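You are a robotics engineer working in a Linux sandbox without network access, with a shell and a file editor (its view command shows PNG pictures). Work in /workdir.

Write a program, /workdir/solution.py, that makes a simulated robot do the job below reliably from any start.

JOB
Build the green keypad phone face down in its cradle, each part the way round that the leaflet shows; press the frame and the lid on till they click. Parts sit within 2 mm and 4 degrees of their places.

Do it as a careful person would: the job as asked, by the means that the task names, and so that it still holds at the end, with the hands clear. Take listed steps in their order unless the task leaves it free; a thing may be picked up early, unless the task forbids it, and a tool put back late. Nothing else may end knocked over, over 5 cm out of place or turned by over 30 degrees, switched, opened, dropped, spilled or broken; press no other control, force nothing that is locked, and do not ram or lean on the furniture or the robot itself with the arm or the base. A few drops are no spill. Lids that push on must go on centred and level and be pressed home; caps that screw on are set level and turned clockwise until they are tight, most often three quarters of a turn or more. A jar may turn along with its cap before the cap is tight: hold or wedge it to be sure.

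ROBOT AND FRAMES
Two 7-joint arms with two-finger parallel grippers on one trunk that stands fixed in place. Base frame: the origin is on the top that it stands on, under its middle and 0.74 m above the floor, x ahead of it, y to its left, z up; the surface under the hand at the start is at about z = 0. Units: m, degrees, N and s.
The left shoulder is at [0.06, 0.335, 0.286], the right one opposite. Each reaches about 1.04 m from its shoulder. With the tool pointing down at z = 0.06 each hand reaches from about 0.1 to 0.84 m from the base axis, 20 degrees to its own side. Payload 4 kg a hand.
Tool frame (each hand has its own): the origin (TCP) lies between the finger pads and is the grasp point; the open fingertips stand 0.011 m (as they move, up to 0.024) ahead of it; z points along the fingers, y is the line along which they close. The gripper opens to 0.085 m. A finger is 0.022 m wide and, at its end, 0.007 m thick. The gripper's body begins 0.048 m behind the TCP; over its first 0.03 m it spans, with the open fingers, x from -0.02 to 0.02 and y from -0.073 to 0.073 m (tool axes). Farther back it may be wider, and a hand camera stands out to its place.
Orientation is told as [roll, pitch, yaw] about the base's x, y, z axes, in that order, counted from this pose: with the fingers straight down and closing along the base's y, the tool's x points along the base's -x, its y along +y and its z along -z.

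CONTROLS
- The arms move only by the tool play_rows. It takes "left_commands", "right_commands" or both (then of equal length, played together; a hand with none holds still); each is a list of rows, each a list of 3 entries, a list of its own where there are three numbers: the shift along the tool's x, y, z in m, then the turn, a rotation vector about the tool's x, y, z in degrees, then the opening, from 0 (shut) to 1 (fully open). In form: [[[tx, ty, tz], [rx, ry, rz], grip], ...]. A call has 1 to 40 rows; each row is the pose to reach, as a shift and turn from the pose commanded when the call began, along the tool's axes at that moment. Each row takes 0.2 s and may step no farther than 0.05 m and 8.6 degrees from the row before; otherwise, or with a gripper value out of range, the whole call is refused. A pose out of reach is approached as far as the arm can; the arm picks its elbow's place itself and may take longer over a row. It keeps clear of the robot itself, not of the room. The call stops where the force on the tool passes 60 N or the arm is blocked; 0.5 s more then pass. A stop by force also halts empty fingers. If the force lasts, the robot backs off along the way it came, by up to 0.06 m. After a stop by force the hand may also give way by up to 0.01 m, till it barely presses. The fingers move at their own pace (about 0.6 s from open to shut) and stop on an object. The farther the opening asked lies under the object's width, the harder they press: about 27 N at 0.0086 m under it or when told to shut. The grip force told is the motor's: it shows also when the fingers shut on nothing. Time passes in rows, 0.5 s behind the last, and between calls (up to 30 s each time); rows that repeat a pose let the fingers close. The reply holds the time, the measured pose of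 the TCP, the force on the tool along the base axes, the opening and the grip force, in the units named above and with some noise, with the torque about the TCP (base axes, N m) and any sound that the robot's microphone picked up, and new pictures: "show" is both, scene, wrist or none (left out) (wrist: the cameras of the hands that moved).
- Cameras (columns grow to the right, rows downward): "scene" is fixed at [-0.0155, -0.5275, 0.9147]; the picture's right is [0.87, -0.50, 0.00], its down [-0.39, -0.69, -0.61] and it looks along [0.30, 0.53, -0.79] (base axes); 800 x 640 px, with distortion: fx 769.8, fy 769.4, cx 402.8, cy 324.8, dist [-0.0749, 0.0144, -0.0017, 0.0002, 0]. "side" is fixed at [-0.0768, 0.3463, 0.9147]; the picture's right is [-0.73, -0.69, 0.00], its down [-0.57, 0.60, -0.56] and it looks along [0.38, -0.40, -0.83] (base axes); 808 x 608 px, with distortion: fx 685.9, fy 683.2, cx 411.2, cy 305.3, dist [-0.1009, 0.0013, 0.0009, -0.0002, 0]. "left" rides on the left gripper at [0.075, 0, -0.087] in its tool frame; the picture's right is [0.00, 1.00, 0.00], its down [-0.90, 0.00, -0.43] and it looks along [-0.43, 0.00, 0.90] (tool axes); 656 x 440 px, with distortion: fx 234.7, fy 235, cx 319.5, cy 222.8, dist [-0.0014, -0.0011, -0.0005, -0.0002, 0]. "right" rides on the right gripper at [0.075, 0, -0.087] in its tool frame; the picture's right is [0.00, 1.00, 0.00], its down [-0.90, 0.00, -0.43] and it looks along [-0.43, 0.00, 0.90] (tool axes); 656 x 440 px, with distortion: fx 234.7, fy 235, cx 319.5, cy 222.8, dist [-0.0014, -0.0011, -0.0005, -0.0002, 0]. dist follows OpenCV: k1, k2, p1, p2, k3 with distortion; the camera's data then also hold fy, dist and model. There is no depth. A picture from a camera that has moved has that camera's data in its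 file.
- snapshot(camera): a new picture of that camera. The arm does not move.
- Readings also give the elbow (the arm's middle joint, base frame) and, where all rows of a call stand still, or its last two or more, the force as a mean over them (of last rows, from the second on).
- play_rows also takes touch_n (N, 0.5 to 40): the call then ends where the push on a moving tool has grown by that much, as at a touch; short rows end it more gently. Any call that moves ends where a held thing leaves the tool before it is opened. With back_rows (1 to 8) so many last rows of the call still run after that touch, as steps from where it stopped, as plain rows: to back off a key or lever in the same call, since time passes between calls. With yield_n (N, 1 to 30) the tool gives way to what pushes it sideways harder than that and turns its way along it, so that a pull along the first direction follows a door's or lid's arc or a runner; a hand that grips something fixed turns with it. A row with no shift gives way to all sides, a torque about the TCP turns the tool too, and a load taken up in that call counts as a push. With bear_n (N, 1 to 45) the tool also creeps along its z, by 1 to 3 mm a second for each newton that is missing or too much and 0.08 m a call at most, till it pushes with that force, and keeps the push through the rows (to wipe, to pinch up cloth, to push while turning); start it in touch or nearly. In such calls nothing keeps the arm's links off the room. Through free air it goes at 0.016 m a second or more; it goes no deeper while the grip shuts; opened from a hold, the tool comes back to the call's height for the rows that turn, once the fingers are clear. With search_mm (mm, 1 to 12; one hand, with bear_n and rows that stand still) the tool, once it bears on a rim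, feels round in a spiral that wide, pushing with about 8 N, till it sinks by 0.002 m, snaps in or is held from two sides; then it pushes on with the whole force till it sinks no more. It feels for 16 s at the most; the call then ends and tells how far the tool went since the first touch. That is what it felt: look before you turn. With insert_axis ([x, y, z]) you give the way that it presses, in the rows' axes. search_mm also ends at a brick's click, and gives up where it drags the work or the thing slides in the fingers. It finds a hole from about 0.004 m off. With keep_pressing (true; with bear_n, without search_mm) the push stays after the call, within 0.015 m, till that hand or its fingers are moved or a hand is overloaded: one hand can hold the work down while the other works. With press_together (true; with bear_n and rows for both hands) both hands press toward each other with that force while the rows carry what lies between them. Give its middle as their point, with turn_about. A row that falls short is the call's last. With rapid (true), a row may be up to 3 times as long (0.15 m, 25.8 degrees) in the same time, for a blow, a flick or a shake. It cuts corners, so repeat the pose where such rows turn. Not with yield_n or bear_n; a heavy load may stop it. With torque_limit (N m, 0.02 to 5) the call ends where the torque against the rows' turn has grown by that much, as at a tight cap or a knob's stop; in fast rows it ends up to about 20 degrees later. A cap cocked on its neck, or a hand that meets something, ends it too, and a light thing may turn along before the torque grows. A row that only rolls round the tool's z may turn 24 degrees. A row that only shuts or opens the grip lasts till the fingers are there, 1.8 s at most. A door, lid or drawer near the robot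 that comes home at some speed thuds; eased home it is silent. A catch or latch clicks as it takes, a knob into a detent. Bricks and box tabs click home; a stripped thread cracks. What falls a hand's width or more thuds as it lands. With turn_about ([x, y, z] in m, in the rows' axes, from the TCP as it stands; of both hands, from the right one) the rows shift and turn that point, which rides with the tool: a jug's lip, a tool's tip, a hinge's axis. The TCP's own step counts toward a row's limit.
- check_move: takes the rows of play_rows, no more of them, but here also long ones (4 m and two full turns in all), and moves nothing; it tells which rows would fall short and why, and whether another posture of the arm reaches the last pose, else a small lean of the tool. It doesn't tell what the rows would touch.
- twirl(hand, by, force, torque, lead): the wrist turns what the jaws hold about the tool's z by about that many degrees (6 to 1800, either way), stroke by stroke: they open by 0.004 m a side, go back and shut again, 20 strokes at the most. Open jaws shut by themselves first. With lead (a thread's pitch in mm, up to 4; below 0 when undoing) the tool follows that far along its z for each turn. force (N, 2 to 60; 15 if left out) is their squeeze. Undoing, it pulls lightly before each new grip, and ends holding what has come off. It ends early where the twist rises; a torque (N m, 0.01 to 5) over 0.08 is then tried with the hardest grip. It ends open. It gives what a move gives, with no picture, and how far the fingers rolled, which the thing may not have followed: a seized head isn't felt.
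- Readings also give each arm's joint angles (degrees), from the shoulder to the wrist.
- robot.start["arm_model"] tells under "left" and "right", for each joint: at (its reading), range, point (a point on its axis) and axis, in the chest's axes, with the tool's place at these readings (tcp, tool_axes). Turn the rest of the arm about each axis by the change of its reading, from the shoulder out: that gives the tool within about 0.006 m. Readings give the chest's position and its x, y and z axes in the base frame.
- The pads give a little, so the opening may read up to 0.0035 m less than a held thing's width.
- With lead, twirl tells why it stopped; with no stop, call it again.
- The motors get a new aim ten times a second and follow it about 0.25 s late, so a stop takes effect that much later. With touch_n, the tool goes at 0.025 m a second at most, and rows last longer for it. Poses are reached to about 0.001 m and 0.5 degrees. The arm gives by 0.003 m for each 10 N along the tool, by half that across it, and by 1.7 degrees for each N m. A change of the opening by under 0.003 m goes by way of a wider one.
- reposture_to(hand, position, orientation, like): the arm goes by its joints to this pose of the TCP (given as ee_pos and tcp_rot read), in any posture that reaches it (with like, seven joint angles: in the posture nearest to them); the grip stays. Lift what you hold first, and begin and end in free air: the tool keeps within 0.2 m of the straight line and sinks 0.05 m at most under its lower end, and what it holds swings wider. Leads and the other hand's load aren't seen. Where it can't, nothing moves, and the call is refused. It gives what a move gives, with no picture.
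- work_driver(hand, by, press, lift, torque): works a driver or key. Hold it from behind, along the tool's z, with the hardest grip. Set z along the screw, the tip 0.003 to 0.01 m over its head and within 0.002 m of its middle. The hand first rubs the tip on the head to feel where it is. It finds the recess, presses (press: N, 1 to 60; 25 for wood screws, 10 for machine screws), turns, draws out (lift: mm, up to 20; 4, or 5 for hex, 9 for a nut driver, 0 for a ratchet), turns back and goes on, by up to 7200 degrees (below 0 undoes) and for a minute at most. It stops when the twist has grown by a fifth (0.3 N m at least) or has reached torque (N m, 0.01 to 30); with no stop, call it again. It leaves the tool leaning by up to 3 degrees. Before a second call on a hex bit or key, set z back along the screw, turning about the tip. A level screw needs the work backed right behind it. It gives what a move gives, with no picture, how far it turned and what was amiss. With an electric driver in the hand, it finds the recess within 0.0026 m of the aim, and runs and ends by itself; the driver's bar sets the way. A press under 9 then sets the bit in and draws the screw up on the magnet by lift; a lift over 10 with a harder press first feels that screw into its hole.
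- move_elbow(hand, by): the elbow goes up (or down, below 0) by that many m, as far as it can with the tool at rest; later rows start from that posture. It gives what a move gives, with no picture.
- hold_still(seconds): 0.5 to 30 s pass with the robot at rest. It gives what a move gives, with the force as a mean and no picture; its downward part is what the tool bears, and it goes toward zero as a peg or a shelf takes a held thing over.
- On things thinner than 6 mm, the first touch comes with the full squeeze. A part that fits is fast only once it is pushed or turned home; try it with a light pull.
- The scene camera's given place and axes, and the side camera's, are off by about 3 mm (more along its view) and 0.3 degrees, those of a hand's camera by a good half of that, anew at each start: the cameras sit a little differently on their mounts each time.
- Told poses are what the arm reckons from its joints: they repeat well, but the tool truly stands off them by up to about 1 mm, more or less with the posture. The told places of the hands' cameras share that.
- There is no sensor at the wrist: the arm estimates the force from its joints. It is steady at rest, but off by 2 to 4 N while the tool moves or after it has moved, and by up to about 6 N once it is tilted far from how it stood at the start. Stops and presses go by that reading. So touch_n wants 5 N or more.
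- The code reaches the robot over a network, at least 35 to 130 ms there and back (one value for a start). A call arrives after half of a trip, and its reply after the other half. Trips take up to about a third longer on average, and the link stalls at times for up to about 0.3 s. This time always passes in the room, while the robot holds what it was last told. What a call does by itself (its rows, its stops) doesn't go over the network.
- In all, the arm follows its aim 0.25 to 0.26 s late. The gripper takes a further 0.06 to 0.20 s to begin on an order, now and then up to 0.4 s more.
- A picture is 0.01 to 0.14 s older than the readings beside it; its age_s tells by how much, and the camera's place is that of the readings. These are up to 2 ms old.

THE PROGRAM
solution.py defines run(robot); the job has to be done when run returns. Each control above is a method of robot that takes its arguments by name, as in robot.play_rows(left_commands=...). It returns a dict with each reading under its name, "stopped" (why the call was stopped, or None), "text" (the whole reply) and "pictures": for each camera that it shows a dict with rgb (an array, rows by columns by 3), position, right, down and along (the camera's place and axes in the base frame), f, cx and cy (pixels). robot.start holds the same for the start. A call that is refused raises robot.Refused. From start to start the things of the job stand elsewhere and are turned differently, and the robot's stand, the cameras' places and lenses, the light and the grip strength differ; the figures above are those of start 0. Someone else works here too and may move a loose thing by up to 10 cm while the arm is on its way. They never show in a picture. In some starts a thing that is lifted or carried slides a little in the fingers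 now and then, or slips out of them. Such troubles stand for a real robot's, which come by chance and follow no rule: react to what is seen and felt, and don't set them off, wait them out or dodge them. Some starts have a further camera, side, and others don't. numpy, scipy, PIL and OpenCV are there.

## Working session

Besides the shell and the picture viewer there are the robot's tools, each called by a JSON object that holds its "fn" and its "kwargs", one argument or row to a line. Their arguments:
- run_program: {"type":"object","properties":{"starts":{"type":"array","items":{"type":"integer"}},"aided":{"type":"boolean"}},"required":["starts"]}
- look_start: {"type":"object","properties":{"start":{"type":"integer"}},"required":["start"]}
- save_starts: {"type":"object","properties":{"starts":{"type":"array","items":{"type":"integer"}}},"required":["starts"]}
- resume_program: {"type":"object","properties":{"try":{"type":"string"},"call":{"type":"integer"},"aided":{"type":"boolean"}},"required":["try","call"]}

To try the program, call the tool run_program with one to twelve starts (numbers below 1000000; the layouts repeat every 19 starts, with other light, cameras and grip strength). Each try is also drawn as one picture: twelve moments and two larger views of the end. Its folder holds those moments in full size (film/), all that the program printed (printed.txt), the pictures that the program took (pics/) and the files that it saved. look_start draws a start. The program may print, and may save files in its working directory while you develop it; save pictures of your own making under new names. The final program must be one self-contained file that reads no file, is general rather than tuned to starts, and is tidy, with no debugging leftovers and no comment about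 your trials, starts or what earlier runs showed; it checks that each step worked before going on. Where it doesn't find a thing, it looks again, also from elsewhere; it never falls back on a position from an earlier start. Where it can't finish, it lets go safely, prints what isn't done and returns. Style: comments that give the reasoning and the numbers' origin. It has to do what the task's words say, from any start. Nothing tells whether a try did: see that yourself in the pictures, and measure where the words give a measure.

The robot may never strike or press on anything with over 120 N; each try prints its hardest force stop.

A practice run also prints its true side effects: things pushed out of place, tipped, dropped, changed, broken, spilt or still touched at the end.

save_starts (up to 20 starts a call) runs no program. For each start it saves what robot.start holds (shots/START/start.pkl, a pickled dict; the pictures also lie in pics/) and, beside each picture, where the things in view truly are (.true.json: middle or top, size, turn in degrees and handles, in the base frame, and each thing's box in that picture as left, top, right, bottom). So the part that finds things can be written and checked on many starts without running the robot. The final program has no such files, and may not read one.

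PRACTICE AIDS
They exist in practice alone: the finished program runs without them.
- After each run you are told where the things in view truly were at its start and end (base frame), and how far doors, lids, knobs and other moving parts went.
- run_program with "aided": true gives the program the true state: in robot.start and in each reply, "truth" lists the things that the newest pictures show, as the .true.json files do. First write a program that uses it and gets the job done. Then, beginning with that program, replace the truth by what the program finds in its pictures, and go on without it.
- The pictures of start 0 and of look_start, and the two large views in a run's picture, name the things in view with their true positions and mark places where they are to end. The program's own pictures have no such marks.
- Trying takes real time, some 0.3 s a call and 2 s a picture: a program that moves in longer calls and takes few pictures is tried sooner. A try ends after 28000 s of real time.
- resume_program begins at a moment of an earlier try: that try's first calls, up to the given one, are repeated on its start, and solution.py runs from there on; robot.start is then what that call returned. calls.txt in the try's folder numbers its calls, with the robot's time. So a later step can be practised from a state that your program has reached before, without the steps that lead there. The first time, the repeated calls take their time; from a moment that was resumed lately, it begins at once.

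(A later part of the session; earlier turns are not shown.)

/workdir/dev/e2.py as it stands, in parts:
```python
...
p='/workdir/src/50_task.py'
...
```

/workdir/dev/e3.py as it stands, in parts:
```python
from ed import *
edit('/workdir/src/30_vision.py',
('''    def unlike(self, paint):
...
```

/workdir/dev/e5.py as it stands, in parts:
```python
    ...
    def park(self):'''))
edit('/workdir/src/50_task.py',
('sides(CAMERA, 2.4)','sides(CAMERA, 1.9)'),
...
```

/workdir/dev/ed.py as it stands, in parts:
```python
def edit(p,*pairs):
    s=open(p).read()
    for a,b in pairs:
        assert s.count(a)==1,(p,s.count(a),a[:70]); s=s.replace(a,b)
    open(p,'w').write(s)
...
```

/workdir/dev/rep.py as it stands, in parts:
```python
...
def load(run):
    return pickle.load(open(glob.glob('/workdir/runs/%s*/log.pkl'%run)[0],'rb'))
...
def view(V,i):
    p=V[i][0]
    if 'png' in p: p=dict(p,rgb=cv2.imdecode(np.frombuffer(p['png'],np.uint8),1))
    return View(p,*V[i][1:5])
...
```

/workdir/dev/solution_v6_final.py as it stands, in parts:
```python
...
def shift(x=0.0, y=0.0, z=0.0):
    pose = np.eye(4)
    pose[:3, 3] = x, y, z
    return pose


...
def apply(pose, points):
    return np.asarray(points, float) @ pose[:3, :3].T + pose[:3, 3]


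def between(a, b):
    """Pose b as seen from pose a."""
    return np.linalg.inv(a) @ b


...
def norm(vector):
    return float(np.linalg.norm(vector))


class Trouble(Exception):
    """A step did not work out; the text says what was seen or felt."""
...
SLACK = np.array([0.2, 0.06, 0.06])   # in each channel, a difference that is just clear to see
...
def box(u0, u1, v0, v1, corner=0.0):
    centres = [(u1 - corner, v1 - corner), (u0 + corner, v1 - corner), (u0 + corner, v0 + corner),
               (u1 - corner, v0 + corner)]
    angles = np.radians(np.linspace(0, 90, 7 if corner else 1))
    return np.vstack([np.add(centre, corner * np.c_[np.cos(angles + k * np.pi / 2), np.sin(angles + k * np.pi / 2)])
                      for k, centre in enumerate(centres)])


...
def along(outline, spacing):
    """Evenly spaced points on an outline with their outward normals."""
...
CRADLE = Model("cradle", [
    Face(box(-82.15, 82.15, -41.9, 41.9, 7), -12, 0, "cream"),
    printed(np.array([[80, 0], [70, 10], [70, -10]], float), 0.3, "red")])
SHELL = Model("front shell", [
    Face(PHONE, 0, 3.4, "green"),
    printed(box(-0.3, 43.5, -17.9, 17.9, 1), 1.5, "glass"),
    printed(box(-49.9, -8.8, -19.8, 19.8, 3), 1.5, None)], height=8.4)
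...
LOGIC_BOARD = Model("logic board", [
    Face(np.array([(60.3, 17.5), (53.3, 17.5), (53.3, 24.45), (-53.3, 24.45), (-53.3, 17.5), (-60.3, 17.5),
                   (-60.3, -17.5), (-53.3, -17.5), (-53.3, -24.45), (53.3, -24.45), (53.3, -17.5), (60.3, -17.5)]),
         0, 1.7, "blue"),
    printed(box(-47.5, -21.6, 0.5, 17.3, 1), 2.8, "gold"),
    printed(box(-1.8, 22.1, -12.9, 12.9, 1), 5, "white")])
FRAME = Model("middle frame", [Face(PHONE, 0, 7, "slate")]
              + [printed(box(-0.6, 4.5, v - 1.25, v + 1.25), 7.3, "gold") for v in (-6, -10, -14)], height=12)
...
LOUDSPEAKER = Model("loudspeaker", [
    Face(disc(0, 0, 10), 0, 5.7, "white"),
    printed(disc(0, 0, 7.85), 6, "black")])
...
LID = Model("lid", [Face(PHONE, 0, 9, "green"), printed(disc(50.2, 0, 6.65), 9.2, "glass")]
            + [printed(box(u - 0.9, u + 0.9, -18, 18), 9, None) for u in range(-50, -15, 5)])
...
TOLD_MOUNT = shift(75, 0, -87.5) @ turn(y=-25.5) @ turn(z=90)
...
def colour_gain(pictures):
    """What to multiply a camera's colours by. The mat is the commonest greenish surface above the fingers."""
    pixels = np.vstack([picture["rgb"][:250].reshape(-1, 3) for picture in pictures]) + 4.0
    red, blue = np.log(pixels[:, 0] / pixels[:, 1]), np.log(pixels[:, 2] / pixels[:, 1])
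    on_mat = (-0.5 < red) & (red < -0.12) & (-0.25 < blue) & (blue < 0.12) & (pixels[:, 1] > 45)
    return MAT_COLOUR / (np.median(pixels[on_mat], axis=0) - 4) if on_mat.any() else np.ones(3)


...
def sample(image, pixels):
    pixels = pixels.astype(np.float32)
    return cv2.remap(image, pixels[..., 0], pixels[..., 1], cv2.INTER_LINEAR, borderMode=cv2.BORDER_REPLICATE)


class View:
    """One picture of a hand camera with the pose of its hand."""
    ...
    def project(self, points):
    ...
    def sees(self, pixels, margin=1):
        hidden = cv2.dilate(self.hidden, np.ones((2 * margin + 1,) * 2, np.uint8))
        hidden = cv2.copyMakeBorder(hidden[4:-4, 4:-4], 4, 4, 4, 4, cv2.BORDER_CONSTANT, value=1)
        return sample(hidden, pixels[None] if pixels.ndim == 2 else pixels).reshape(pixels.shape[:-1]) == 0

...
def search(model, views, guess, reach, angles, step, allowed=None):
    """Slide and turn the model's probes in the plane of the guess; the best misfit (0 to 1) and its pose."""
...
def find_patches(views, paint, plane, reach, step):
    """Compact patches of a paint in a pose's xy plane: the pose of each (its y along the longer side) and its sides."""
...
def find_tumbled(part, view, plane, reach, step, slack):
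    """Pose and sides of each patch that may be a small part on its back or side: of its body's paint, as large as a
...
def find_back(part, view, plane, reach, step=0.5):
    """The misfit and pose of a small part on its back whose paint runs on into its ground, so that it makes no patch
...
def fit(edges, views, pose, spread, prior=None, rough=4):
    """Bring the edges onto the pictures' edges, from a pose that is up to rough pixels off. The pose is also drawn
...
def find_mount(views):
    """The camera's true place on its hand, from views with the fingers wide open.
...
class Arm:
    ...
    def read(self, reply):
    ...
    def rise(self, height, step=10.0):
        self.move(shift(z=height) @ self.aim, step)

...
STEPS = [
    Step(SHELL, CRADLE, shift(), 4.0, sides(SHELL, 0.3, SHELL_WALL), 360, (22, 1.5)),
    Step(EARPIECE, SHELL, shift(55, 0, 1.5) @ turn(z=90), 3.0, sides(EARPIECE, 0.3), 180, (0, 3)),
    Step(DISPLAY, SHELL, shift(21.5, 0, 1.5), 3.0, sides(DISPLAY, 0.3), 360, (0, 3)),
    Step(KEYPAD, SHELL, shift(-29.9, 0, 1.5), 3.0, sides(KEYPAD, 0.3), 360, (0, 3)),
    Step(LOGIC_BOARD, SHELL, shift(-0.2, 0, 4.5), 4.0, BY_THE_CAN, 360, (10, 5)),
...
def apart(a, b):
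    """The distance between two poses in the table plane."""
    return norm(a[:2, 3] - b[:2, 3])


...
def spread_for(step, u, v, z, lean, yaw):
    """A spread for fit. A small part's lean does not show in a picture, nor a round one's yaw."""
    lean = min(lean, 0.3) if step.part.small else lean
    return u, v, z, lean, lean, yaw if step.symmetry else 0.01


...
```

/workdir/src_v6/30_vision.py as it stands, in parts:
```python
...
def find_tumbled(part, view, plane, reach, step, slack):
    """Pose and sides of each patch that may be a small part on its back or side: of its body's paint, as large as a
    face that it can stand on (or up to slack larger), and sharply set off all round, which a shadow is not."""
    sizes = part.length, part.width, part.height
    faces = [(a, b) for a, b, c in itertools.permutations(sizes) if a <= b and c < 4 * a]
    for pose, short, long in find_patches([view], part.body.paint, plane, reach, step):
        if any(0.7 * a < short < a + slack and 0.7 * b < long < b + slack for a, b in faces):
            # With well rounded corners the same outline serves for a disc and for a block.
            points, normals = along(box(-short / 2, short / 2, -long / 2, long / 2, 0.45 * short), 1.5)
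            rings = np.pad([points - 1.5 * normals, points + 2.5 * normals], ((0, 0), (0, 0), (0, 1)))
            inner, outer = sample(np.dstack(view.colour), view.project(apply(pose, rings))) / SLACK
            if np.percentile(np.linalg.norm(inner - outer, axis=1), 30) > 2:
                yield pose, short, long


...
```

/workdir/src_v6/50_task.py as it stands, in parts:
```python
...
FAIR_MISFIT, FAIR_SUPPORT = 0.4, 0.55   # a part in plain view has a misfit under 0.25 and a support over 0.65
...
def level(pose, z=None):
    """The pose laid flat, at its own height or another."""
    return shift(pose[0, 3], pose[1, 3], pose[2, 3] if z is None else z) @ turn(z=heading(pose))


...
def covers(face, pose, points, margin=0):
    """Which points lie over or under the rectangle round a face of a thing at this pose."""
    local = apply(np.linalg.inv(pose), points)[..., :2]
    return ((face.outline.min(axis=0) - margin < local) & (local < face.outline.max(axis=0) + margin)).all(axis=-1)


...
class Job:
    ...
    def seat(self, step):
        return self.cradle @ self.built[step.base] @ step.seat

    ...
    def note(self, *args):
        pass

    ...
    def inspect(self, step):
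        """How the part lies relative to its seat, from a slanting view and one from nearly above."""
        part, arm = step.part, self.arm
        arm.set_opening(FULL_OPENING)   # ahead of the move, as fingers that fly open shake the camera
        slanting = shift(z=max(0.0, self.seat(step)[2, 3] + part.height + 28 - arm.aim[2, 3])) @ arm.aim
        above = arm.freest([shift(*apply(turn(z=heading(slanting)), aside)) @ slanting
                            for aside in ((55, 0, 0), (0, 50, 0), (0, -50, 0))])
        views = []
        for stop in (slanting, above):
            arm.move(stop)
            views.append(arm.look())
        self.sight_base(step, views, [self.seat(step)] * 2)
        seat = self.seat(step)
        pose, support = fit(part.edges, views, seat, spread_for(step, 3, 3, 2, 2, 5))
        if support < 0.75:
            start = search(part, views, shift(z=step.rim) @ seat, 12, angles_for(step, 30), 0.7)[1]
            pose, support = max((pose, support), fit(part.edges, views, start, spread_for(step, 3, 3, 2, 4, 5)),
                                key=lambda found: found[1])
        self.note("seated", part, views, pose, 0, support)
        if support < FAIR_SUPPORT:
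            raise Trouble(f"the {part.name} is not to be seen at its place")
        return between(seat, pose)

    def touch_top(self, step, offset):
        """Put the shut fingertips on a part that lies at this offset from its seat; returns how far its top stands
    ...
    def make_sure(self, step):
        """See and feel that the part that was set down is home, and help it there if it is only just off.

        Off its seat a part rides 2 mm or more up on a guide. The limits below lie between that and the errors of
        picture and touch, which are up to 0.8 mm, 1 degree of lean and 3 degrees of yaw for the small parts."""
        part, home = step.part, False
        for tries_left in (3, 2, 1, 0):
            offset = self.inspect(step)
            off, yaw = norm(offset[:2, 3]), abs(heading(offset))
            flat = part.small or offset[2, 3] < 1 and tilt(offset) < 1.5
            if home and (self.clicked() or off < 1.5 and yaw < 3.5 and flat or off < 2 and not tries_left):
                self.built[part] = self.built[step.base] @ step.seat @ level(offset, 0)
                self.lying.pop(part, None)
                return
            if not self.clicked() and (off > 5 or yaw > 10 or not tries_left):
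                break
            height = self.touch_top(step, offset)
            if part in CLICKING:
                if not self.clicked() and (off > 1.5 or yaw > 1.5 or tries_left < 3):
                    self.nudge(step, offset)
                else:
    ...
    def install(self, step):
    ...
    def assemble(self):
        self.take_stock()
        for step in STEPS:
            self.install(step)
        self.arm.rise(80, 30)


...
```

View /workdir/out/a.png

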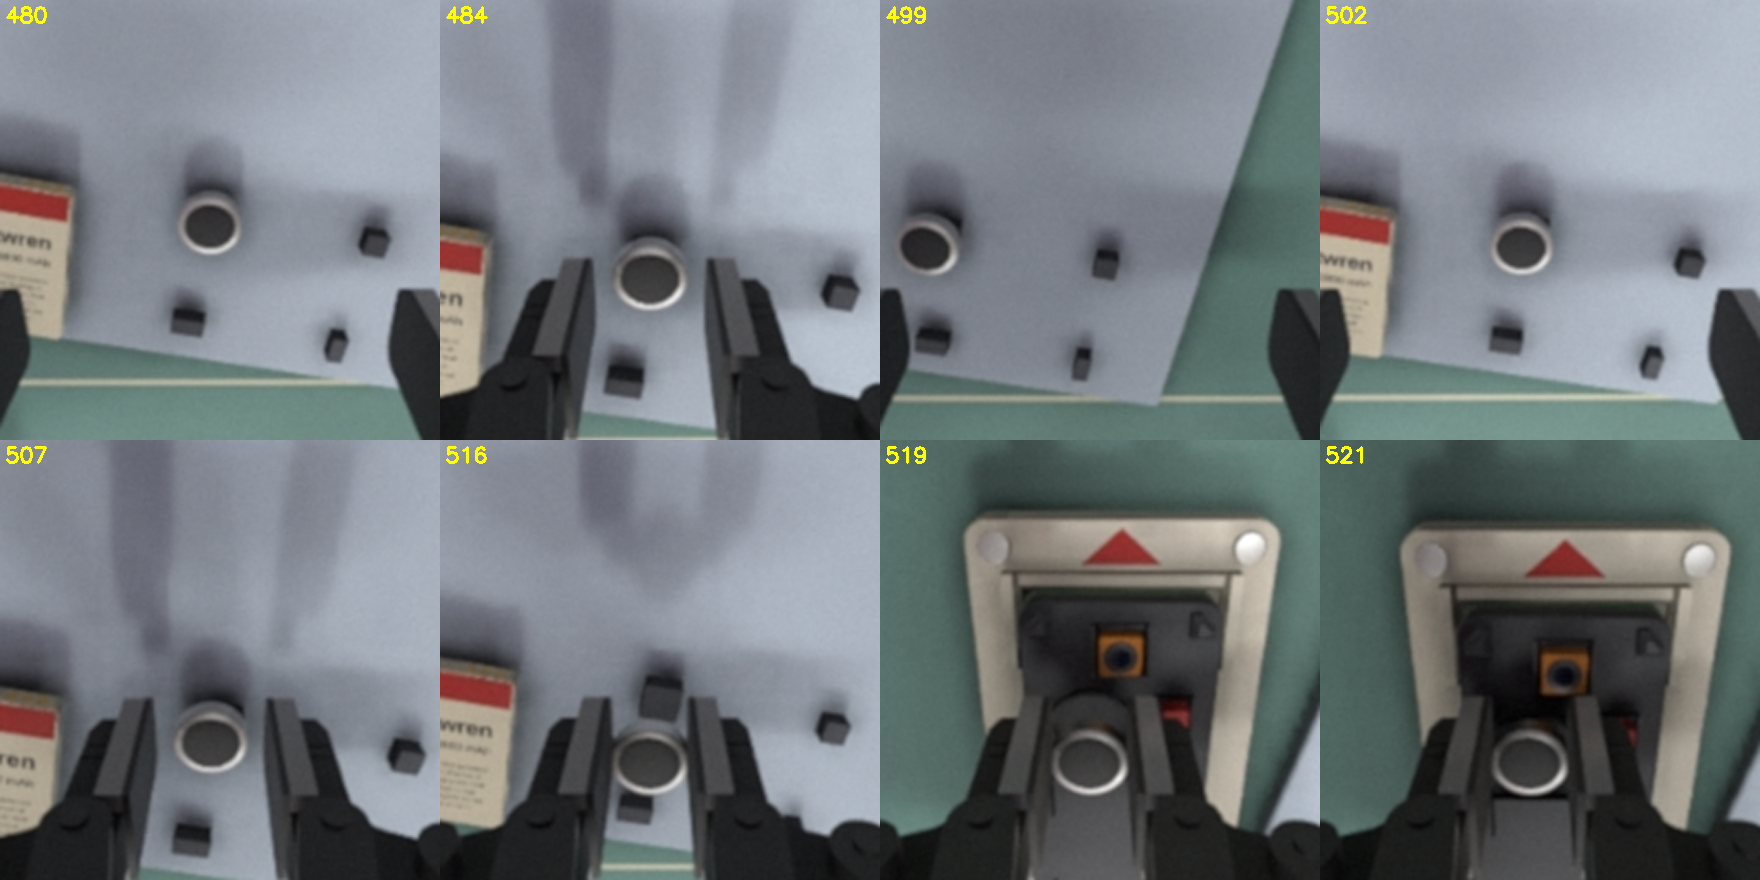

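View /workdir/out/b.png

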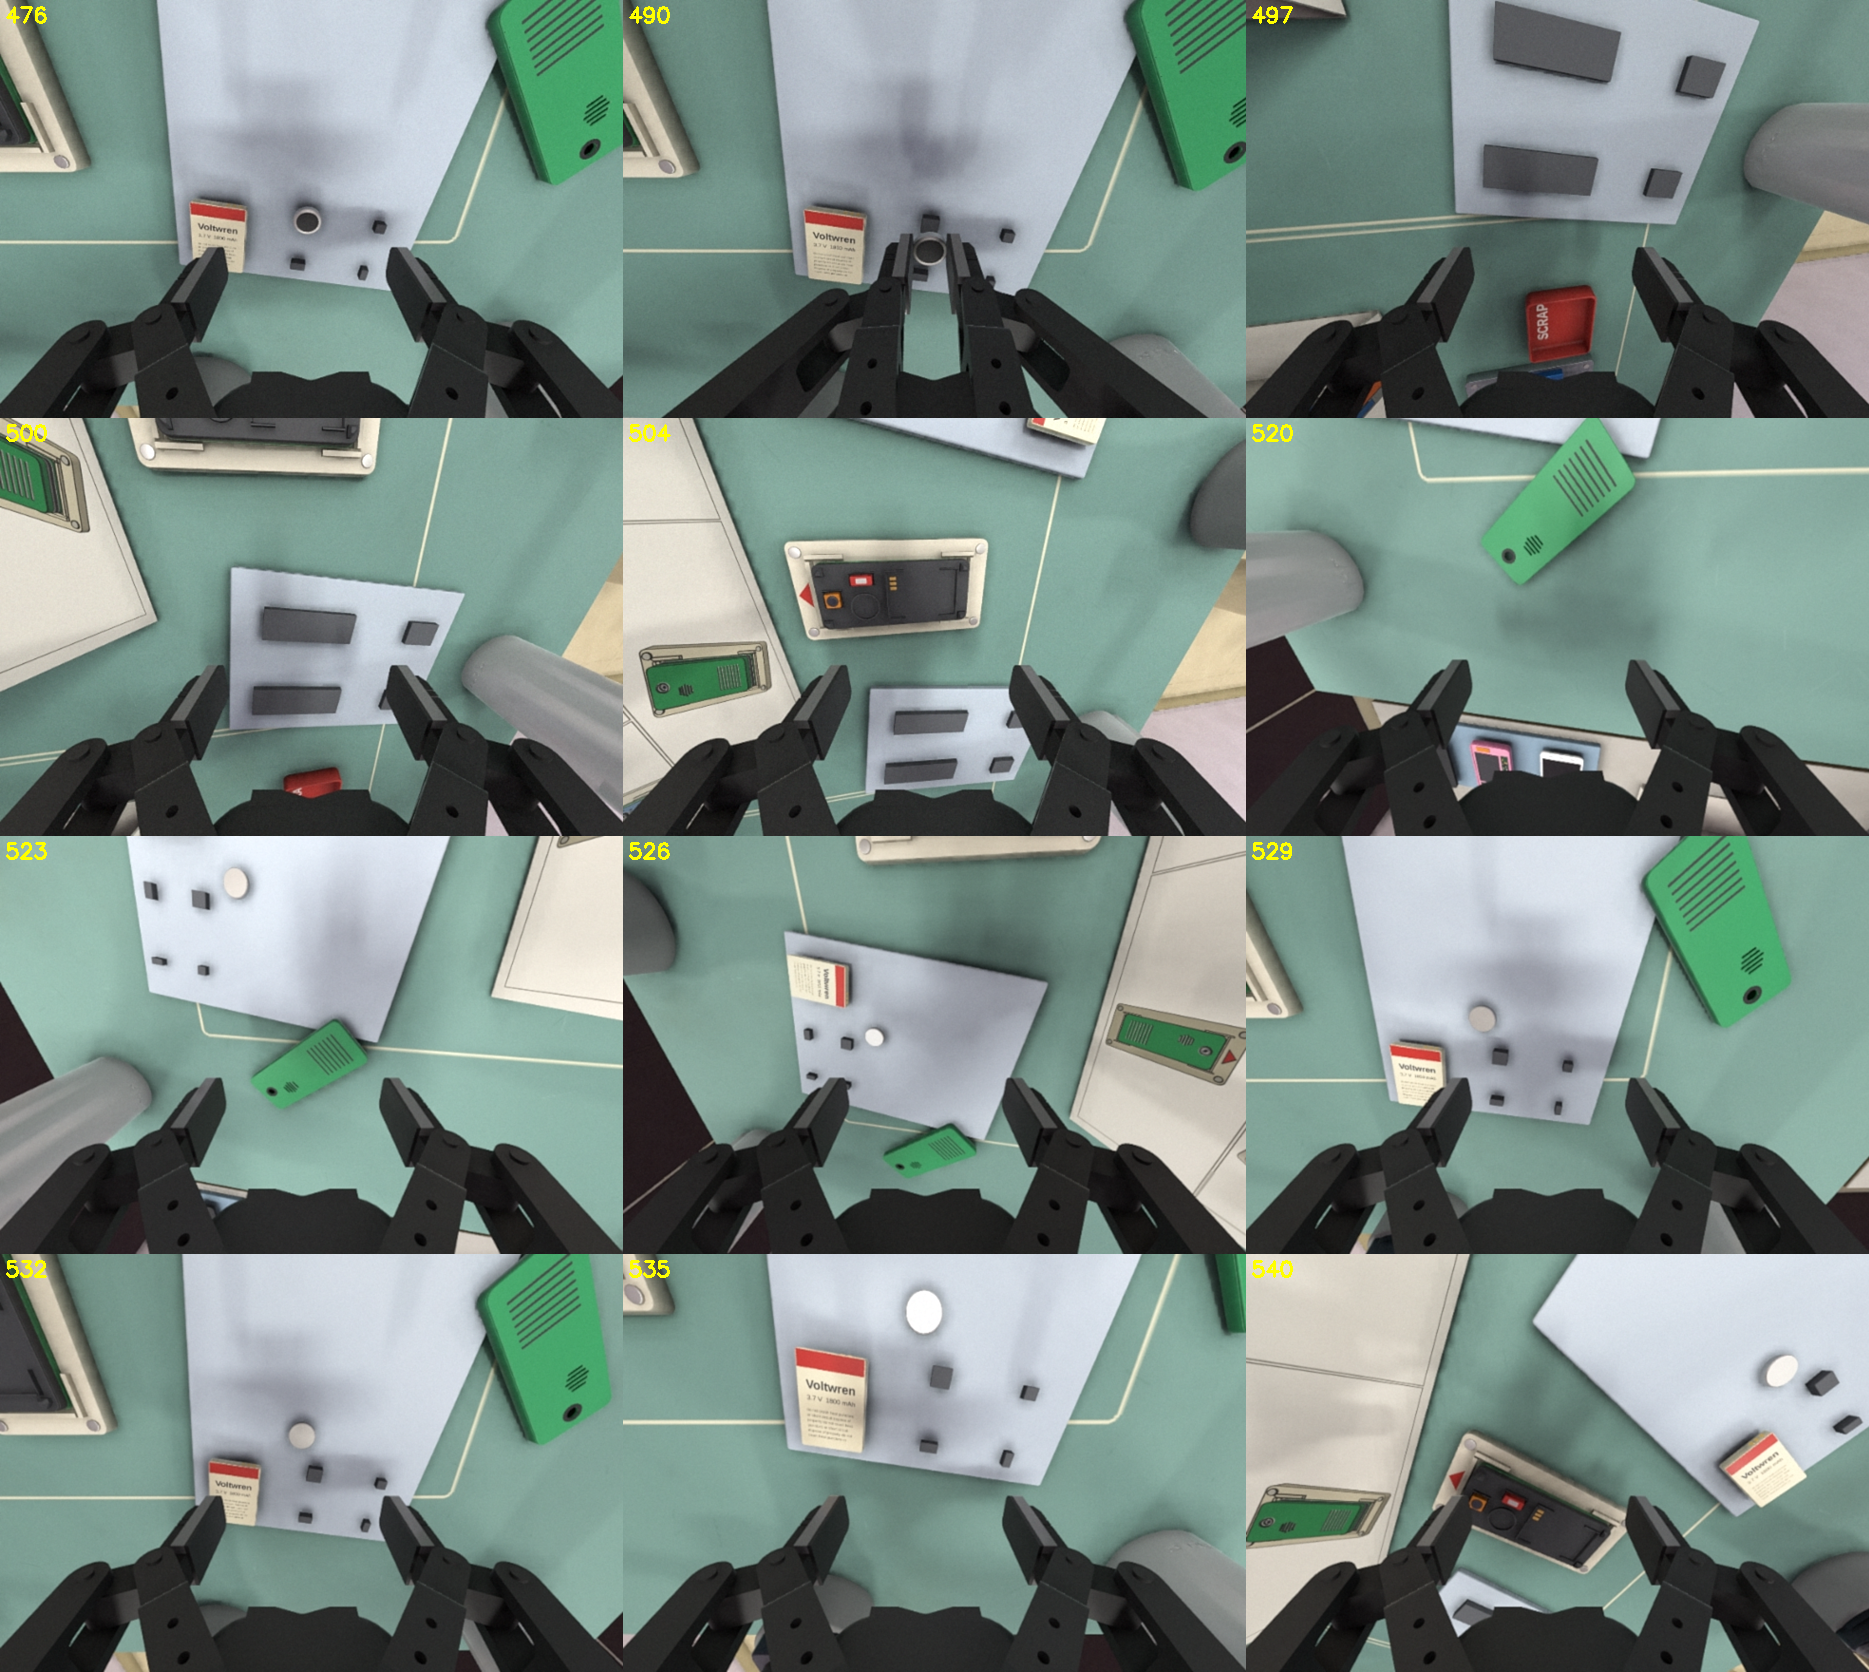

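```bash
cd /workdir/dev; cat rep.py | head -40; ls ../runs/*/log.pkl | awk -F/ '{print $3}' | tr '\n' ' '; nproc
cat > z0.py <<'EOF'
import glob,json,sys
exec(''.join(open(f).read() for f in sorted(glob.glob('/workdir/src/*.py'))))
np.set_printoptions(precision=2,suppress=True,linewidth=200)
def snap(d,n):
    f=glob.glob(f'/workdir/runs/{d}/pics/{n:03d}_*.png')[0]; j=json.load(open(f[:-3]+'json'))
    j['rgb']=cv2.imread(f)[...,::-1].copy()
    C=np.eye(4); C[:3,0],C[:3,1],C[:3,2],C[:3,3]=j['right'],j['down'],j['along'],np.multiply(j['position'],1000)
    return j,C@np.linalg.inv(TOLD_MOUNT),85.0
def cal(d,ns):
    s=[snap(d,n) for n in ns]; g=colour_gain([p for p,_,_ in s]); return find_mount([View(*x,TOLD_MOUNT,g) for x in s]),g
EOF
cat > z1.py <<'EOF'
from z0 import *
d='052_start808'; m,g=cal(d,[10,14,17,20]); print(g)
P=shift(267,-106,8)
for n in (523,526,529,532,535,540):
    v=View(*snap(d,n),m,g); px=v.project(apply(P,[(0,0,6),(0,14,0),(14,0,0)])).round().astype(int)
    print(n,[ (v.picture['rgb'][y,x],np.array([c[y,x] for c in v.colour])) for x,y in px])
    print('   ',[(p[:2,3],a,b) for p,a,b in find_patches([v],'white',P@shift(z=6),40,0.4)],[(p[:2,3],a,b) for p,a,b in find_tumbled(LOUDSPEAKER,v,P@shift(z=6),40,0.4,3.5)], find_back(LOUDSPEAKER,v,P@shift(z=6),40)[0])
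EOF
python z1.py
```

```text
from lib import *
np.set_printoptions(formatter={'float':lambda x:'%.1f'%x})
BY={m.name:n for n,m in MODELS.items()}
def load(run):
    return pickle.load(open(glob.glob('/workdir/runs/%s*/log.pkl'%run)[0],'rb'))
def tp(t): return shift(*np.array(t['centre'][:2])*1000,t['foot_top_z'][0]*1000)@turn(z=t['yaw']+(0 if t['name']=='earpiece' else 90))
def view(V,i):
    p=V[i][0]
    if 'png' in p: p=dict(p,rgb=cv2.imdecode(np.frombuffer(p['png'],np.uint8),1))
    return View(p,*V[i][1:5])
if __name__=='__main__':
  for run in sys.argv[1].split(','):
    L,V=load(run); print('==',run)
    for e in L:
        if e['kind']=='note' and (len(sys.argv)<3 or any(a in e['part'] or a==e['tag'] for a in sys.argv[2:])):
            n=BY.get(e['part']); t=e['truth'].get(n); s=''
            if t: T=tp(t); st=next(x for x in STEPS if x.part.name==e['part']); sy=st.symmetry or 1; T=T@turn(z=sy*round(wrap(heading(e['pose'])-heading(T))/sy)); s='%s z %d-%d t%s'%(d6(T,e['pose']),round(t['foot_top_z'][0]*1000),round(t['foot_top_z'][1]*1000),t.get('tilt'))
            else: s=str(np.r_[e['pose'][:3,3],rotvec(e['pose'])])
            if e['tag']=='held': s+=' in tool %s'%between(e['tool'],e['pose'])[:3,3]
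            if e['tag'] in('over','down','seated'):
                st=next(x for x in STEPS if x.part.name==e['part']); s+=' seat %s'%d6(e['cradle']@e['built'][st.base.name]@st.seat,e['pose'])
            print(e['n'],e['side'][0],'%-7s'%e['tag'],e['part'][-6:],'%.2f %.2f'%(e['a'],e['b']),s)
        elif e['kind']=='call' and len(sys.argv)<3 and (e['reply']['stopped'] and 'touch_n' not in e['kw'] or 'heard' in e['reply']): print(e['n'],'   stop:',str(e['reply']['stopped'])[:80],e['reply'].get('heard'))
002_start0 003_start0 004_start0 006_start12 007_start1 007_start12 007_start15 007_start18 007_start4 007_start8 009_start0 009_start10 009_start14 009_start23 009_start31 009_start5 009_start9 028_start11 028_start3 028_start6 029_start11 029_start3 029_start6 030_start210 030_start211 030_start212 030_start213 030_start214 030_start215 030_start216 030_start217 030_start218 030_start219 030_start220 030_start221 034_start215 034_start221 034_start300 034_start310 034_start316 034_start319 035_start221 035_start300 035_start310 035_start316 035_start319 037_start400 037_start401 038_start1003 038_start402 038_start403 038_start404 038_start405 038_start406 039_start408 039_start411 039_start414 039_start430 039_start433 039_start452 042_start500 042_start501 042_start502 042_start503 042_start504 045_start700 045_start701 045_start702 045_start703 045_start704 045_start705 046_start700 046_start701 046_start703 046_start705 046_start706 046_start707 047_start700 047_start702 047_start703 047_start707 047_start708 047_start709 048_start709 049_start710 049_start711 049_start712 049_start713 049_start714 049_start715 050_start703 050_start710 050_start714 050_start716 050_start717 050_start718 2
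[0.75 0.78 0.78]
523 [(array([241, 234, 225], dtype=uint8), array([ 5.3 , -0.  , -0.04], dtype=float32)), (array([199, 207, 215], dtype=uint8), array([ 5.19, -0.06,  0.07], dtype=float32)), (array([204, 212, 223], dtype=uint8), array([ 5.22, -0.06,  0.07], dtype=float32))]
    [(array([ 234.6, -111.2]), np.float64(1.2000000000000002), np.float64(1.2000000000000002)), (array([ 266.8, -104.8]), np.float64(20.400000000000002), np.float64(21.6))] [] 0.05068220553504177
526 [(array([241, 240, 236], dtype=uint8), array([ 5.32, -0.02, -0.  ], dtype=float32)), (array([150, 155, 163], dtype=uint8), array([ 4.94, -0.06,  0.07], dtype=float32)), (array([156, 162, 169], dtype=uint8), array([ 4.98, -0.06,  0.07], dtype=float32))]
    [(array([234.51, -72.16]), np.float64(9.669869995117189), np.float64(17.853988647460938)), (array([ 266.2, -104. ]), np.float64(21.200000000000003), np.float64(21.200000000000003))] [] 0.11609459176633892
529 [(array([188, 182, 175], dtype=uint8), array([ 5.08,  0.  , -0.03], dtype=float32)), (array([178, 183, 191], dtype=uint8), array([ 5.09, -0.05,  0.06], dtype=float32)), (array([154, 158, 167], dtype=uint8), array([ 4.96, -0.05,  0.07], dtype=float32))]
    [(array([235.42, -69.46]), np.float64(4.190092468261719), np.float64(17.936248779296875)), (array([ 267.4, -105.6]), np.float64(20.764675903320313), np.float64(21.330360412597656))] [] 0.04664208847416423
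532 [(array([193, 187, 179], dtype=uint8), array([ 5.1 , -0.  , -0.04], dtype=float32)), (array([145, 151, 158], dtype=uint8), array([ 4.91, -0.06,  0.07], dtype=float32)), (array([122, 124, 134], dtype=uint8), array([ 4.76, -0.04,  0.08], dtype=float32))]
    [(array([235.54, -71.16]), np.float64(4.0098613739013675), np.float64(17.79115905761719)), (array([ 267.6, -105.4]), np.float64(20.7646728515625), np.float64(20.764675903320313))] [] 0.0536987914614472
535 [(array([254, 254, 254], dtype=uint8), array([ 5.37, -0.03,  0.01], dtype=float32)), (array([191, 199, 207], dtype=uint8), array([ 5.15, -0.06,  0.07], dtype=float32)), (array([183, 190, 200], dtype=uint8), array([ 5.12, -0.06,  0.07], dtype=float32))]
    [(array([246.6, -66.4]), np.float64(1.2000000000000002), np.float64(1.2000000000000002)), (array([236.98, -71.28]), np.float64(6.242708587646485), np.float64(20.200762939453128)), (array([ 267. , -105.8]), np.float64(20.0), np.float64(20.400000000000002))] [] 0.17859840195992235
540 [(array([250, 246, 240], dtype=uint8), array([ 5.34, -0.02, -0.02], dtype=float32)), (array([202, 211, 220], dtype=uint8), array([ 5.2 , -0.07,  0.07], dtype=float32)), (array([200, 208, 217], dtype=uint8), array([ 5.19, -0.06,  0.07], dtype=float32))]
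    [(array([227.6, -75.6]), np.float64(1.2000000000000002), np.float64(1.6)), (array([229.6, -76. ]), np.float64(1.2000000000000002), np.float64(1.6)), (array([239.58, -74.45]), np.float64(3.2504701614379883), np.float64(12.061013793945314)), (array([232.2, -76.4]), np.float64(1.2000000000000002), np.float64(2.0)), (array([ 267., -106.]), np.float64(20.400000000000002), np.float64(21.200000000000003))] [] 0.07065458126210483
```

```bash
cd /workdir/dev; cat > z2.py <<'EOF'
from z0 import *
def ft(part, view, plane, reach, step, slack):
    sizes = part.length, part.width, part.height
    faces = [(a, b) for a, b, c in itertools.permutations(sizes) if a <= b and c < 4 * a]
    for pose, short, long in find_patches([view], part.body.paint, plane, reach, step):
        if any(0.7 * a < short < a + slack and 0.7 * b < long < b + slack for a, b in faces):
            points, normals = along(box(-short / 2, short / 2, -long / 2, long / 2, 0.45 * short), 1.5)
            rings = np.pad([points - 1.5 * normals, points + 2.5 * normals], ((0, 0), (0, 0), (0, 1)))
            inner, outer = sample(np.dstack(view.colour), view.project(apply(pose, rings))) / SLACK
            yield '(%d %d %.0fx%.0f c%.1f)'%(*pose[:2,3],short,long,np.percentile(np.linalg.norm(inner - outer, axis=1), 30))
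d='052_start808'; cs={'right':cal(d,[10,14,17,20]),'left':cal(d,[31,37,40])}
fs=sorted((int(f.split('/')[-1].split('_')[0]),f.split('_')[-1][:-4]) for f in glob.glob(f'/workdir/runs/{d}/pics/*t.png'))
for n,s in fs:
    if 495<n<720:
        v=View(*snap(d,n),*cs[s]); t=v.tool[2,3]
        if abs(t-125)<3 and abs(v.tool[0,3]-340)<3: print(n,'survey',[x for x in ft(LOUDSPEAKER,v,shift(270,v.camera[1,3],10),260,0.8,6) if 0<int(x[1:].split()[0])<470])
        elif v.camera[2,3]<160: print(n,'close',v.camera[:3,3],list(ft(LOUDSPEAKER,v,shift(*v.camera[:2,3],14),40,0.4,3.5)))
EOF
python z2.py
cat > z3.py <<'EOF'
from rep import *
import collections
R=collections.defaultdict(list)
for run in sys.argv[1].split(','):
    L,V=load(run)
    last={}
    for e in L:
        if e['kind']=='note' and e['tag']=='seated': last[e['part']]=e
    for name,e in last.items():
        step=next(s for s in STEPS if s.part.name==name)
        if step.part in (LOGIC_BOARD,FRAME,LID): continue
        views=[view(V,i) for i in e['views']]
        for o in STEPS:
            if o.base is step.base and o.part.name in e['built']:
                known=e['cradle']@e['built'][o.part.name]
                clear=[v for v in views if v.sees(v.project(apply(known@shift(z=o.part.height),o.part.rim)),3).all()]
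                if not clear: R[name,o.part.name].append('--'); continue
                p,s=fit(o.part.edges,clear,known,spread_for(o,2,2,1,1,4))
                R[name,o.part.name].append('%d:%.2f/%.1f'%(len(clear),s,apart(p,known)))
for k,v in R.items(): print(k,' '.join(v))
EOF
python z3.py 030_start210,030_start211,030_start212,030_start213,030_start214,030_start215,030_start216,030_start217,030_start218,030_start219,030_start220,042_start500,042_start501,042_start502,042_start503,042_start504,038_start402,038_start403,038_start404,038_start405,038_start406
```

```text
497 survey ['(458 231 5x16 c0.3)']
500 survey []
504 survey []
515 survey ['(57 -332 12x18 c0.1)', '(221 -660 10x26 c1.1)']
520 survey []
523 survey ['(265 -103 21x22 c1.5)']
526 survey ['(264 -106 21x22 c1.3)']
535 close [ 244.68 -107.04  156.82] ['(266 -106 20x20 c1.5)']
546 close [404.69  61.78 155.52] []
555 close [328.28 104.16 156.62] []
558 survey []
561 survey []
564 survey ['(264 -105 21x22 c1.4)']
567 survey ['(264 -107 22x23 c0.9)']
578 survey []
581 survey []
586 survey ['(263 -101 9x19 c0.3)']
595 close [358.4   74.29 150.42] []
604 close [294.9  100.79 150.22] []
608 close [366.28  88.77 159.72] []
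614 close [288.89  54.48 143.62] []
618 survey []
621 survey []
624 survey []
634 survey ['(91 -324 6x15 c0.1)']
637 survey []
641 survey ['(264 -104 21x22 c1.3)', '(18 -331 11x16 c0.1)']
644 survey ['(264 -106 22x22 c1.1)']
653 close [296.48  72.76 156.92] []
662 close [303.68  54.96 157.22] []
666 close [391.08  60.46 158.82] []
670 close [391.08 109.96 159.22] []
673 close [316.38 110.26 142.72] []
682 survey ['(221 -660 10x26 c0.8)']
685 survey []
688 survey ['(265 -104 21x22 c1.5)']
691 survey ['(264 -105 21x22 c1.2)']
699 survey []
702 survey []
705 survey []
717 close [312.   107.37 150.51] []
('display', 'earpiece') 2:1.00/0.4 2:1.00/0.2 2:1.00/0.4 2:1.00/0.2 2:1.00/0.6 2:1.00/0.3 2:0.95/0.6 2:1.00/0.3 2:1.00/0.4 2:1.00/0.4 2:0.99/0.6 2:1.00/0.4 2:1.00/0.1 2:1.00/1.2 2:0.90/0.4 2:0.99/0.5 2:0.81/0.3 2:1.00/0.2
('keypad', 'earpiece') 1:1.00/1.7 1:1.00/0.1 1:1.00/0.1 1:1.00/0.3 1:1.00/0.6 1:0.93/0.4 1:0.98/0.2 1:1.00/0.4 1:1.00/0.3 1:1.00/0.4 1:1.00/0.2 1:1.00/0.3 1:1.00/0.3 1:1.00/1.1 1:1.00/0.2 1:1.00/0.4 1:0.74/0.4 1:1.00/0.5
('keypad', 'display') 1:1.00/1.0 1:1.00/0.0 1:1.00/0.3 1:1.00/0.3 1:1.00/0.2 1:1.00/0.2 1:1.00/0.7 1:1.00/0.3 1:1.00/0.4 1:1.00/0.1 1:1.00/0.4 1:1.00/0.3 1:1.00/0.8 1:1.00/0.2 1:1.00/0.5 1:1.00/0.1 1:1.00/1.1 1:1.00/0.2 1:1.00/0.6
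('square camera', 'vibration motor') 2:0.81/0.7 2:0.80/0.8 2:0.97/0.7 2:0.92/0.9 2:0.92/0.2 2:0.92/0.5 2:0.96/0.6 2:0.92/0.1 2:0.87/0.6 2:0.87/0.1 2:0.79/0.2 2:1.00/0.2 2:0.82/1.2 2:0.93/1.2 2:0.64/0.3 2:0.75/0.2 2:0.63/0.2 2:0.87/0.8
('loudspeaker', 'vibration motor') 2:0.96/1.2 2:0.92/0.5 2:0.91/0.4 2:1.00/0.8 2:0.88/0.3 2:0.92/1.2 2:0.86/1.0 2:0.83/0.6 2:0.83/0.7 2:0.88/0.3 2:0.89/0.2 2:0.89/0.3 2:0.88/1.3 2:0.92/0.3 2:0.74/0.6 2:0.71/0.5 2:0.73/0.6 2:0.83/1.3
('loudspeaker', 'square camera') 2:0.94/0.2 2:0.98/0.4 2:1.00/0.7 2:0.98/0.4 2:0.97/0.2 2:0.96/0.6 2:0.96/0.7 2:0.98/0.9 2:0.94/0.1 2:0.87/0.2 2:0.91/0.1 2:0.99/0.2 2:0.95/0.7 2:0.95/0.2 2:0.88/0.2 2:0.80/0.3 2:0.88/0.6 2:0.96/0.2
('battery', 'vibration motor') 2:1.00/1.1 2:1.00/0.5 2:0.99/0.5 2:1.00/1.0 2:1.00/0.2 2:0.98/0.9 2:0.96/0.7 2:0.92/0.5 2:0.94/0.5 2:1.00/0.2 1:0.82/0.3 2:0.96/0.3 1:0.95/1.6 2:0.83/0.3 2:0.86/0.7 2:0.88/0.3 2:0.90/0.0 2:0.93/1.3
('battery', 'square camera') 1:1.00/0.2 1:1.00/0.6 1:1.00/0.5 1:1.00/0.4 1:1.00/0.3 1:1.00/0.6 1:1.00/1.1 1:1.00/0.8 1:1.00/0.1 1:1.00/0.2 2:0.73/0.1 1:1.00/0.2 1:0.84/0.3 1:1.00/0.6 1:1.00/0.2 1:1.00/0.6 1:1.00/0.1 1:1.00/0.1
('battery', 'loudspeaker') 1:1.00/0.1 2:1.00/0.1 2:1.00/0.0 2:1.00/0.9 1:1.00/0.3 2:0.98/0.4 2:0.99/0.5 2:1.00/0.1 2:1.00/0.2 2:1.00/0.1 1:1.00/0.1 2:0.98/0.2 2:1.00/0.7 1:1.00/0.5 2:1.00/0.5 2:1.00/0.4 2:1.00/0.7 2:1.00/0.1
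```

```bash
cd /workdir/dev && cat > /tmp/fix2.py <<'EOF'
from ed import edit
edit('/workdir/src/30_vision.py',
("""    faces = [(a, b) for a, b, c in itertools.permutations(sizes) if a <= b and c < 4 * a]
""","""    faces = [(a, b) for a, b, c in itertools.permutations(sizes) if a <= b and c < 4 * a]
    least = 0.7 if part.body.paint == "white" else 2   # white stands out from a pale board by only 0.9 to 1.5
"""),
("""axis=1), 30) > 2:""","""axis=1), 30) > least:"""))
edit('/workdir/src/50_task.py',
('''        """How the part lies relative to its seat, from a slanting view and one from nearly above."""
''','''        """How the part lies relative to its seat, and the two views that show it: slanting and from nearly above."""
'''),
("""        return between(seat, pose)

    def touch_top""","""        return between(seat, pose), views

    def check_neighbours(self, step, views):
        \"\"\"The fingers pass within a millimetre or two of the parts beside this one. Any that these views no longer
        show in its seat counts as loose again. One that is home has a support over 0.6 and seems up to 2 mm off.\"\"\"
        for other in STEPS:
            if other.base is step.base and other.part in self.built and not covers(
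                    step.part.body, step.seat, other.seat[:3, 3]):
                part, known = other.part, self.cradle @ self.built[other.part]
                outline = apply(known @ shift(z=part.height), part.rim)
                clear = [view for view in views if view.sees(view.project(outline), 3).all()]
                if clear:
                    pose, support = fit(part.edges, clear, known, spread_for(other, 2, 2, 1, 1, 4))
                    self.note("neighbour", part, clear, pose, apart(pose, known), support)
                    if support < FAIR_SUPPORT or apart(pose, known) > 2.5:
                        print(f"The {part.name} no longer shows in its seat.")
                        del self.built[part]
                        self.lying[part] = known

    def touch_top"""),
("""            offset = self.inspect(step)
""","""            offset, views = self.inspect(step)
"""),
("""                self.built[part] = self.built[step.base] @ step.seat @ level(offset, 0)
""","""                self.check_neighbours(step, views)
                self.built[part] = self.built[step.base] @ step.seat @ level(offset, 0)
"""),
("""        for step in STEPS:
            self.install(step)
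        self.arm.rise(80, 30)
""","""        for _ in range(2 * len(STEPS)):   # a part that gets knocked out of its seat has another turn
            self.install(next(step for step in STEPS if step.part not in self.built))
            if LID in self.built:
                return self.arm.rise(80, 30)
        raise Trouble("the parts do not stay in their seats")
"""))
EOF
PYTHONPATH=/workdir/dev python /tmp/fix2.py
cat > z4.py <<'EOF'
from z0 import *
for s in STEPS: print(s.part.name,[o.part.name for o in STEPS[:STEPS.index(s)] if o.base is s.base and not covers(s.part.body,s.seat,o.seat[:3,3])])
d='052_start811'; c=cal(d,[29,32,36])
for ns in ((419,421),(469,471),(533,535),(543,545),(592,594)):
    views=[View(*snap(d,n),*c) for n in ns]
    cr,s=fit(CRADLE.edges,views,shift(350,30,12),(4,4,2,.25,.25,2),rough=7)
    for o in STEPS[6:10]:
        known=cr@shift(z=4.5)@o.seat
        clear=[v for v in views if v.sees(v.project(apply(known@shift(z=o.part.height),o.part.rim)),3).all()]
        if clear:
            p,s=fit(o.part.edges,clear,known,spread_for(o,2,2,1,1,4)); print(ns,o.part.name,len(clear),'%.2f %.1f'%(s,apart(p,known)))
EOF
python z4.py; grep -n "check_neighbours" -B3 -A3 ../src/50_task.py | head -40; cat x_res.py
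```

```text
front shell []
earpiece []
display ['earpiece']
keypad ['earpiece', 'display']
logic board []
middle frame []
vibration motor []
square camera ['vibration motor']
loudspeaker ['vibration motor', 'square camera']
battery ['vibration motor', 'square camera', 'loudspeaker']
lid []
(419, 421) vibration motor 2 0.86 0.9
(419, 421) square camera 2 0.38 1.4
(419, 421) loudspeaker 2 0.36 1.2
(419, 421) battery 2 0.23 1.3
(469, 471) vibration motor 2 0.80 0.1
(469, 471) square camera 2 0.89 0.8
(469, 471) loudspeaker 2 0.24 0.7
(469, 471) battery 1 0.27 1.9
(533, 535) vibration motor 2 0.55 0.4
(533, 535) square camera 2 0.82 1.2
(533, 535) loudspeaker 2 1.00 0.7
(533, 535) battery 2 0.24 2.0
(543, 545) vibration motor 2 0.38 0.8
(543, 545) square camera 2 0.73 1.0
(543, 545) loudspeaker 2 0.89 0.4
(543, 545) battery 2 0.23 1.5
(592, 594) vibration motor 2 0.63 0.7
(592, 594) square camera 1 1.00 1.1
(592, 594) loudspeaker 2 1.00 0.6
(592, 594) battery 2 0.95 0.7
749-            raise Trouble(f"the {part.name} is not to be seen at its place")
750-        return between(seat, pose), views
751-
752:    def check_neighbours(self, step, views):
753-        """The fingers pass within a millimetre or two of the parts beside this one. Any that these views no longer
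754-        show in its seat counts as loose again. One that is home has a support over 0.6 and seems up to 2 mm off."""
755-        for other in STEPS:
--
821-            off, yaw = norm(offset[:2, 3]), abs(heading(offset))
822-            flat = part.small or offset[2, 3] < 1 and tilt(offset) < 1.5
823-            if home and (self.clicked() or off < 1.5 and yaw < 3.5 and flat or off < 2 and not tries_left):
824:                self.check_neighbours(step, views)
825-                self.built[part] = self.built[step.base] @ step.seat @ level(offset, 0)
826-                self.lying.pop(part, None)
827-                return

# ---- experiment: go on with the wedged shell
def _a(job):
    job.take_stock()
    k=min(range(len(job.furniture)),key=lambda i:apart(job.furniture[i][1],job.lying[SHELL])+1000*(job.furniture[i][0].name!='stand'))
    job.furniture[k]=(job.furniture[k][0],shift(319,282,8)@turn(z=-13))
    job.install(STEPS[0])
    t=_T['front shell']; print('END',t['centre'],t['yaw'],t.get('tilt'),t['foot_top_z']); raise Trouble('experiment over')
_rec=Job.recover
def _r(job,trouble):
    t=_T['front shell']; print('   ',t['centre'],t['yaw'],t.get('tilt'),t['foot_top_z']); _rec(job,trouble)
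Job.assemble=_a; Job.recover=_r
```

```bash
cd /workdir/dev; cat > z3.py <<'EOF'
from rep import *
import collections
R=collections.defaultdict(list)
for run in sys.argv[1].split(','):
    L,V=load(run)
    last={}
    for e in L:
        if e['kind']=='note' and e['tag']=='seated': last[e['part']]=e
    for name,e in last.items():
        step=next(s for s in STEPS if s.part.name==name)
        if step.part in (LOGIC_BOARD,LID): continue
        views=[view(V,i) for i in e['views']]
        if step.part not in (SHELL,FRAME): R['own',name].append(search(step.part,views,e['pose'],1.5,[0],0.7)[0])
        for o in STEPS:
            if o.part in (LOGIC_BOARD,FRAME,LID,SHELL) or o is step: continue
            if o.base is step.base or o.base is step.part:
                there=o.part.name in e['built']
                known=e['cradle']@e['built'][o.part.name] if there else (e['pose'] if o.base is step.part else e['cradle']@e['built'][o.base.name])@o.seat
                clear=[v for v in views if v.sees(v.project(apply(known@shift(z=o.part.height),o.part.rim)),3).all()]
                if clear: R['there' if there else 'empty',o.part.name].append(search(o.part,clear,known,2.2,[0],0.7)[0])
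for k,v in sorted(R.items()): v=np.sort(v); print(k,len(v),' '.join('%.2f'%x for x in (v[:6] if k[0]=='empty' else v[::-1][:6])),'med %.2f'%np.median(v))
EOF
python z3.py 030_start210,030_start211,030_start212,030_start213,030_start214,030_start215,030_start216,030_start217,030_start218,030_start219,030_start220,042_start500,042_start501,042_start502,042_start503,042_start504,038_start402,038_start403,038_start404,038_start405,038_start406,037_start400,037_start401,039_start408,039_start411,039_start414,039_start430,039_start433,039_start452 &
sed -i "s/p,s=fit(o.part.edges,clear,known,spread_for(o,2,2,1,1,4)); print.*/print(ns,o.part.name,len(clear),'%.2f'%search(o.part,clear,known,2.2,[0],0.7)[0])/" z4.py; python z4.py | tail -20; wait
```

```text
(419, 421) vibration motor 2 0.02
(419, 421) square camera 2 0.56
(419, 421) loudspeaker 2 0.54
(419, 421) battery 2 0.77
(469, 471) vibration motor 2 0.02
(469, 471) square camera 2 0.16
(469, 471) loudspeaker 2 0.51
(469, 471) battery 1 0.77
(533, 535) vibration motor 2 0.76
(533, 535) square camera 2 0.15
(533, 535) loudspeaker 2 0.05
(533, 535) battery 2 0.76
(543, 545) vibration motor 2 0.76
(543, 545) square camera 2 0.26
(543, 545) loudspeaker 2 0.05
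(543, 545) battery 2 0.76
(592, 594) vibration motor 2 0.75
(592, 594) square camera 1 0.21
(592, 594) loudspeaker 2 0.05
(592, 594) battery 2 0.04
('empty', 'battery') 106 0.76 0.76 0.76 0.76 0.76 0.76 med 0.77
('empty', 'display') 56 0.04 0.76 0.78 0.78 0.79 0.79 med 0.79
('empty', 'earpiece') 34 0.68 0.70 0.70 0.76 0.78 0.78 med 0.79
('empty', 'keypad') 82 0.58 0.58 0.58 0.58 0.58 0.58 med 0.59
('empty', 'loudspeaker') 80 0.50 0.50 0.50 0.51 0.51 0.51 med 0.53
('empty', 'square camera') 54 0.55 0.55 0.55 0.55 0.56 0.56 med 0.56
('empty', 'vibration motor') 28 0.72 0.72 0.73 0.73 0.73 0.73 med 0.75
('own', 'battery') 26 0.10 0.05 0.04 0.04 0.04 0.04 med 0.04
('own', 'display') 28 0.07 0.06 0.05 0.05 0.05 0.05 med 0.03
('own', 'earpiece') 26 0.10 0.07 0.07 0.07 0.05 0.05 med 0.04
('own', 'keypad') 28 0.04 0.03 0.03 0.02 0.02 0.02 med 0.01
('own', 'loudspeaker') 26 0.06 0.06 0.05 0.05 0.05 0.05 med 0.04
('own', 'square camera') 26 0.21 0.20 0.20 0.19 0.19 0.19 med 0.17
('own', 'vibration motor') 26 0.05 0.03 0.03 0.03 0.03 0.02 med 0.02
('there', 'display') 54 0.77 0.77 0.77 0.76 0.76 0.76 med 0.39
('there', 'earpiece') 78 0.79 0.78 0.76 0.75 0.74 0.74 med 0.06
('there', 'keypad') 28 0.75 0.75 0.75 0.75 0.75 0.74 med 0.74
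('there', 'loudspeaker') 26 0.05 0.05 0.05 0.05 0.05 0.05 med 0.04
('there', 'square camera') 52 0.39 0.38 0.34 0.34 0.33 0.33 med 0.22
('there', 'vibration motor') 78 0.06 0.03 0.03 0.02 0.02 0.02 med 0.02
```

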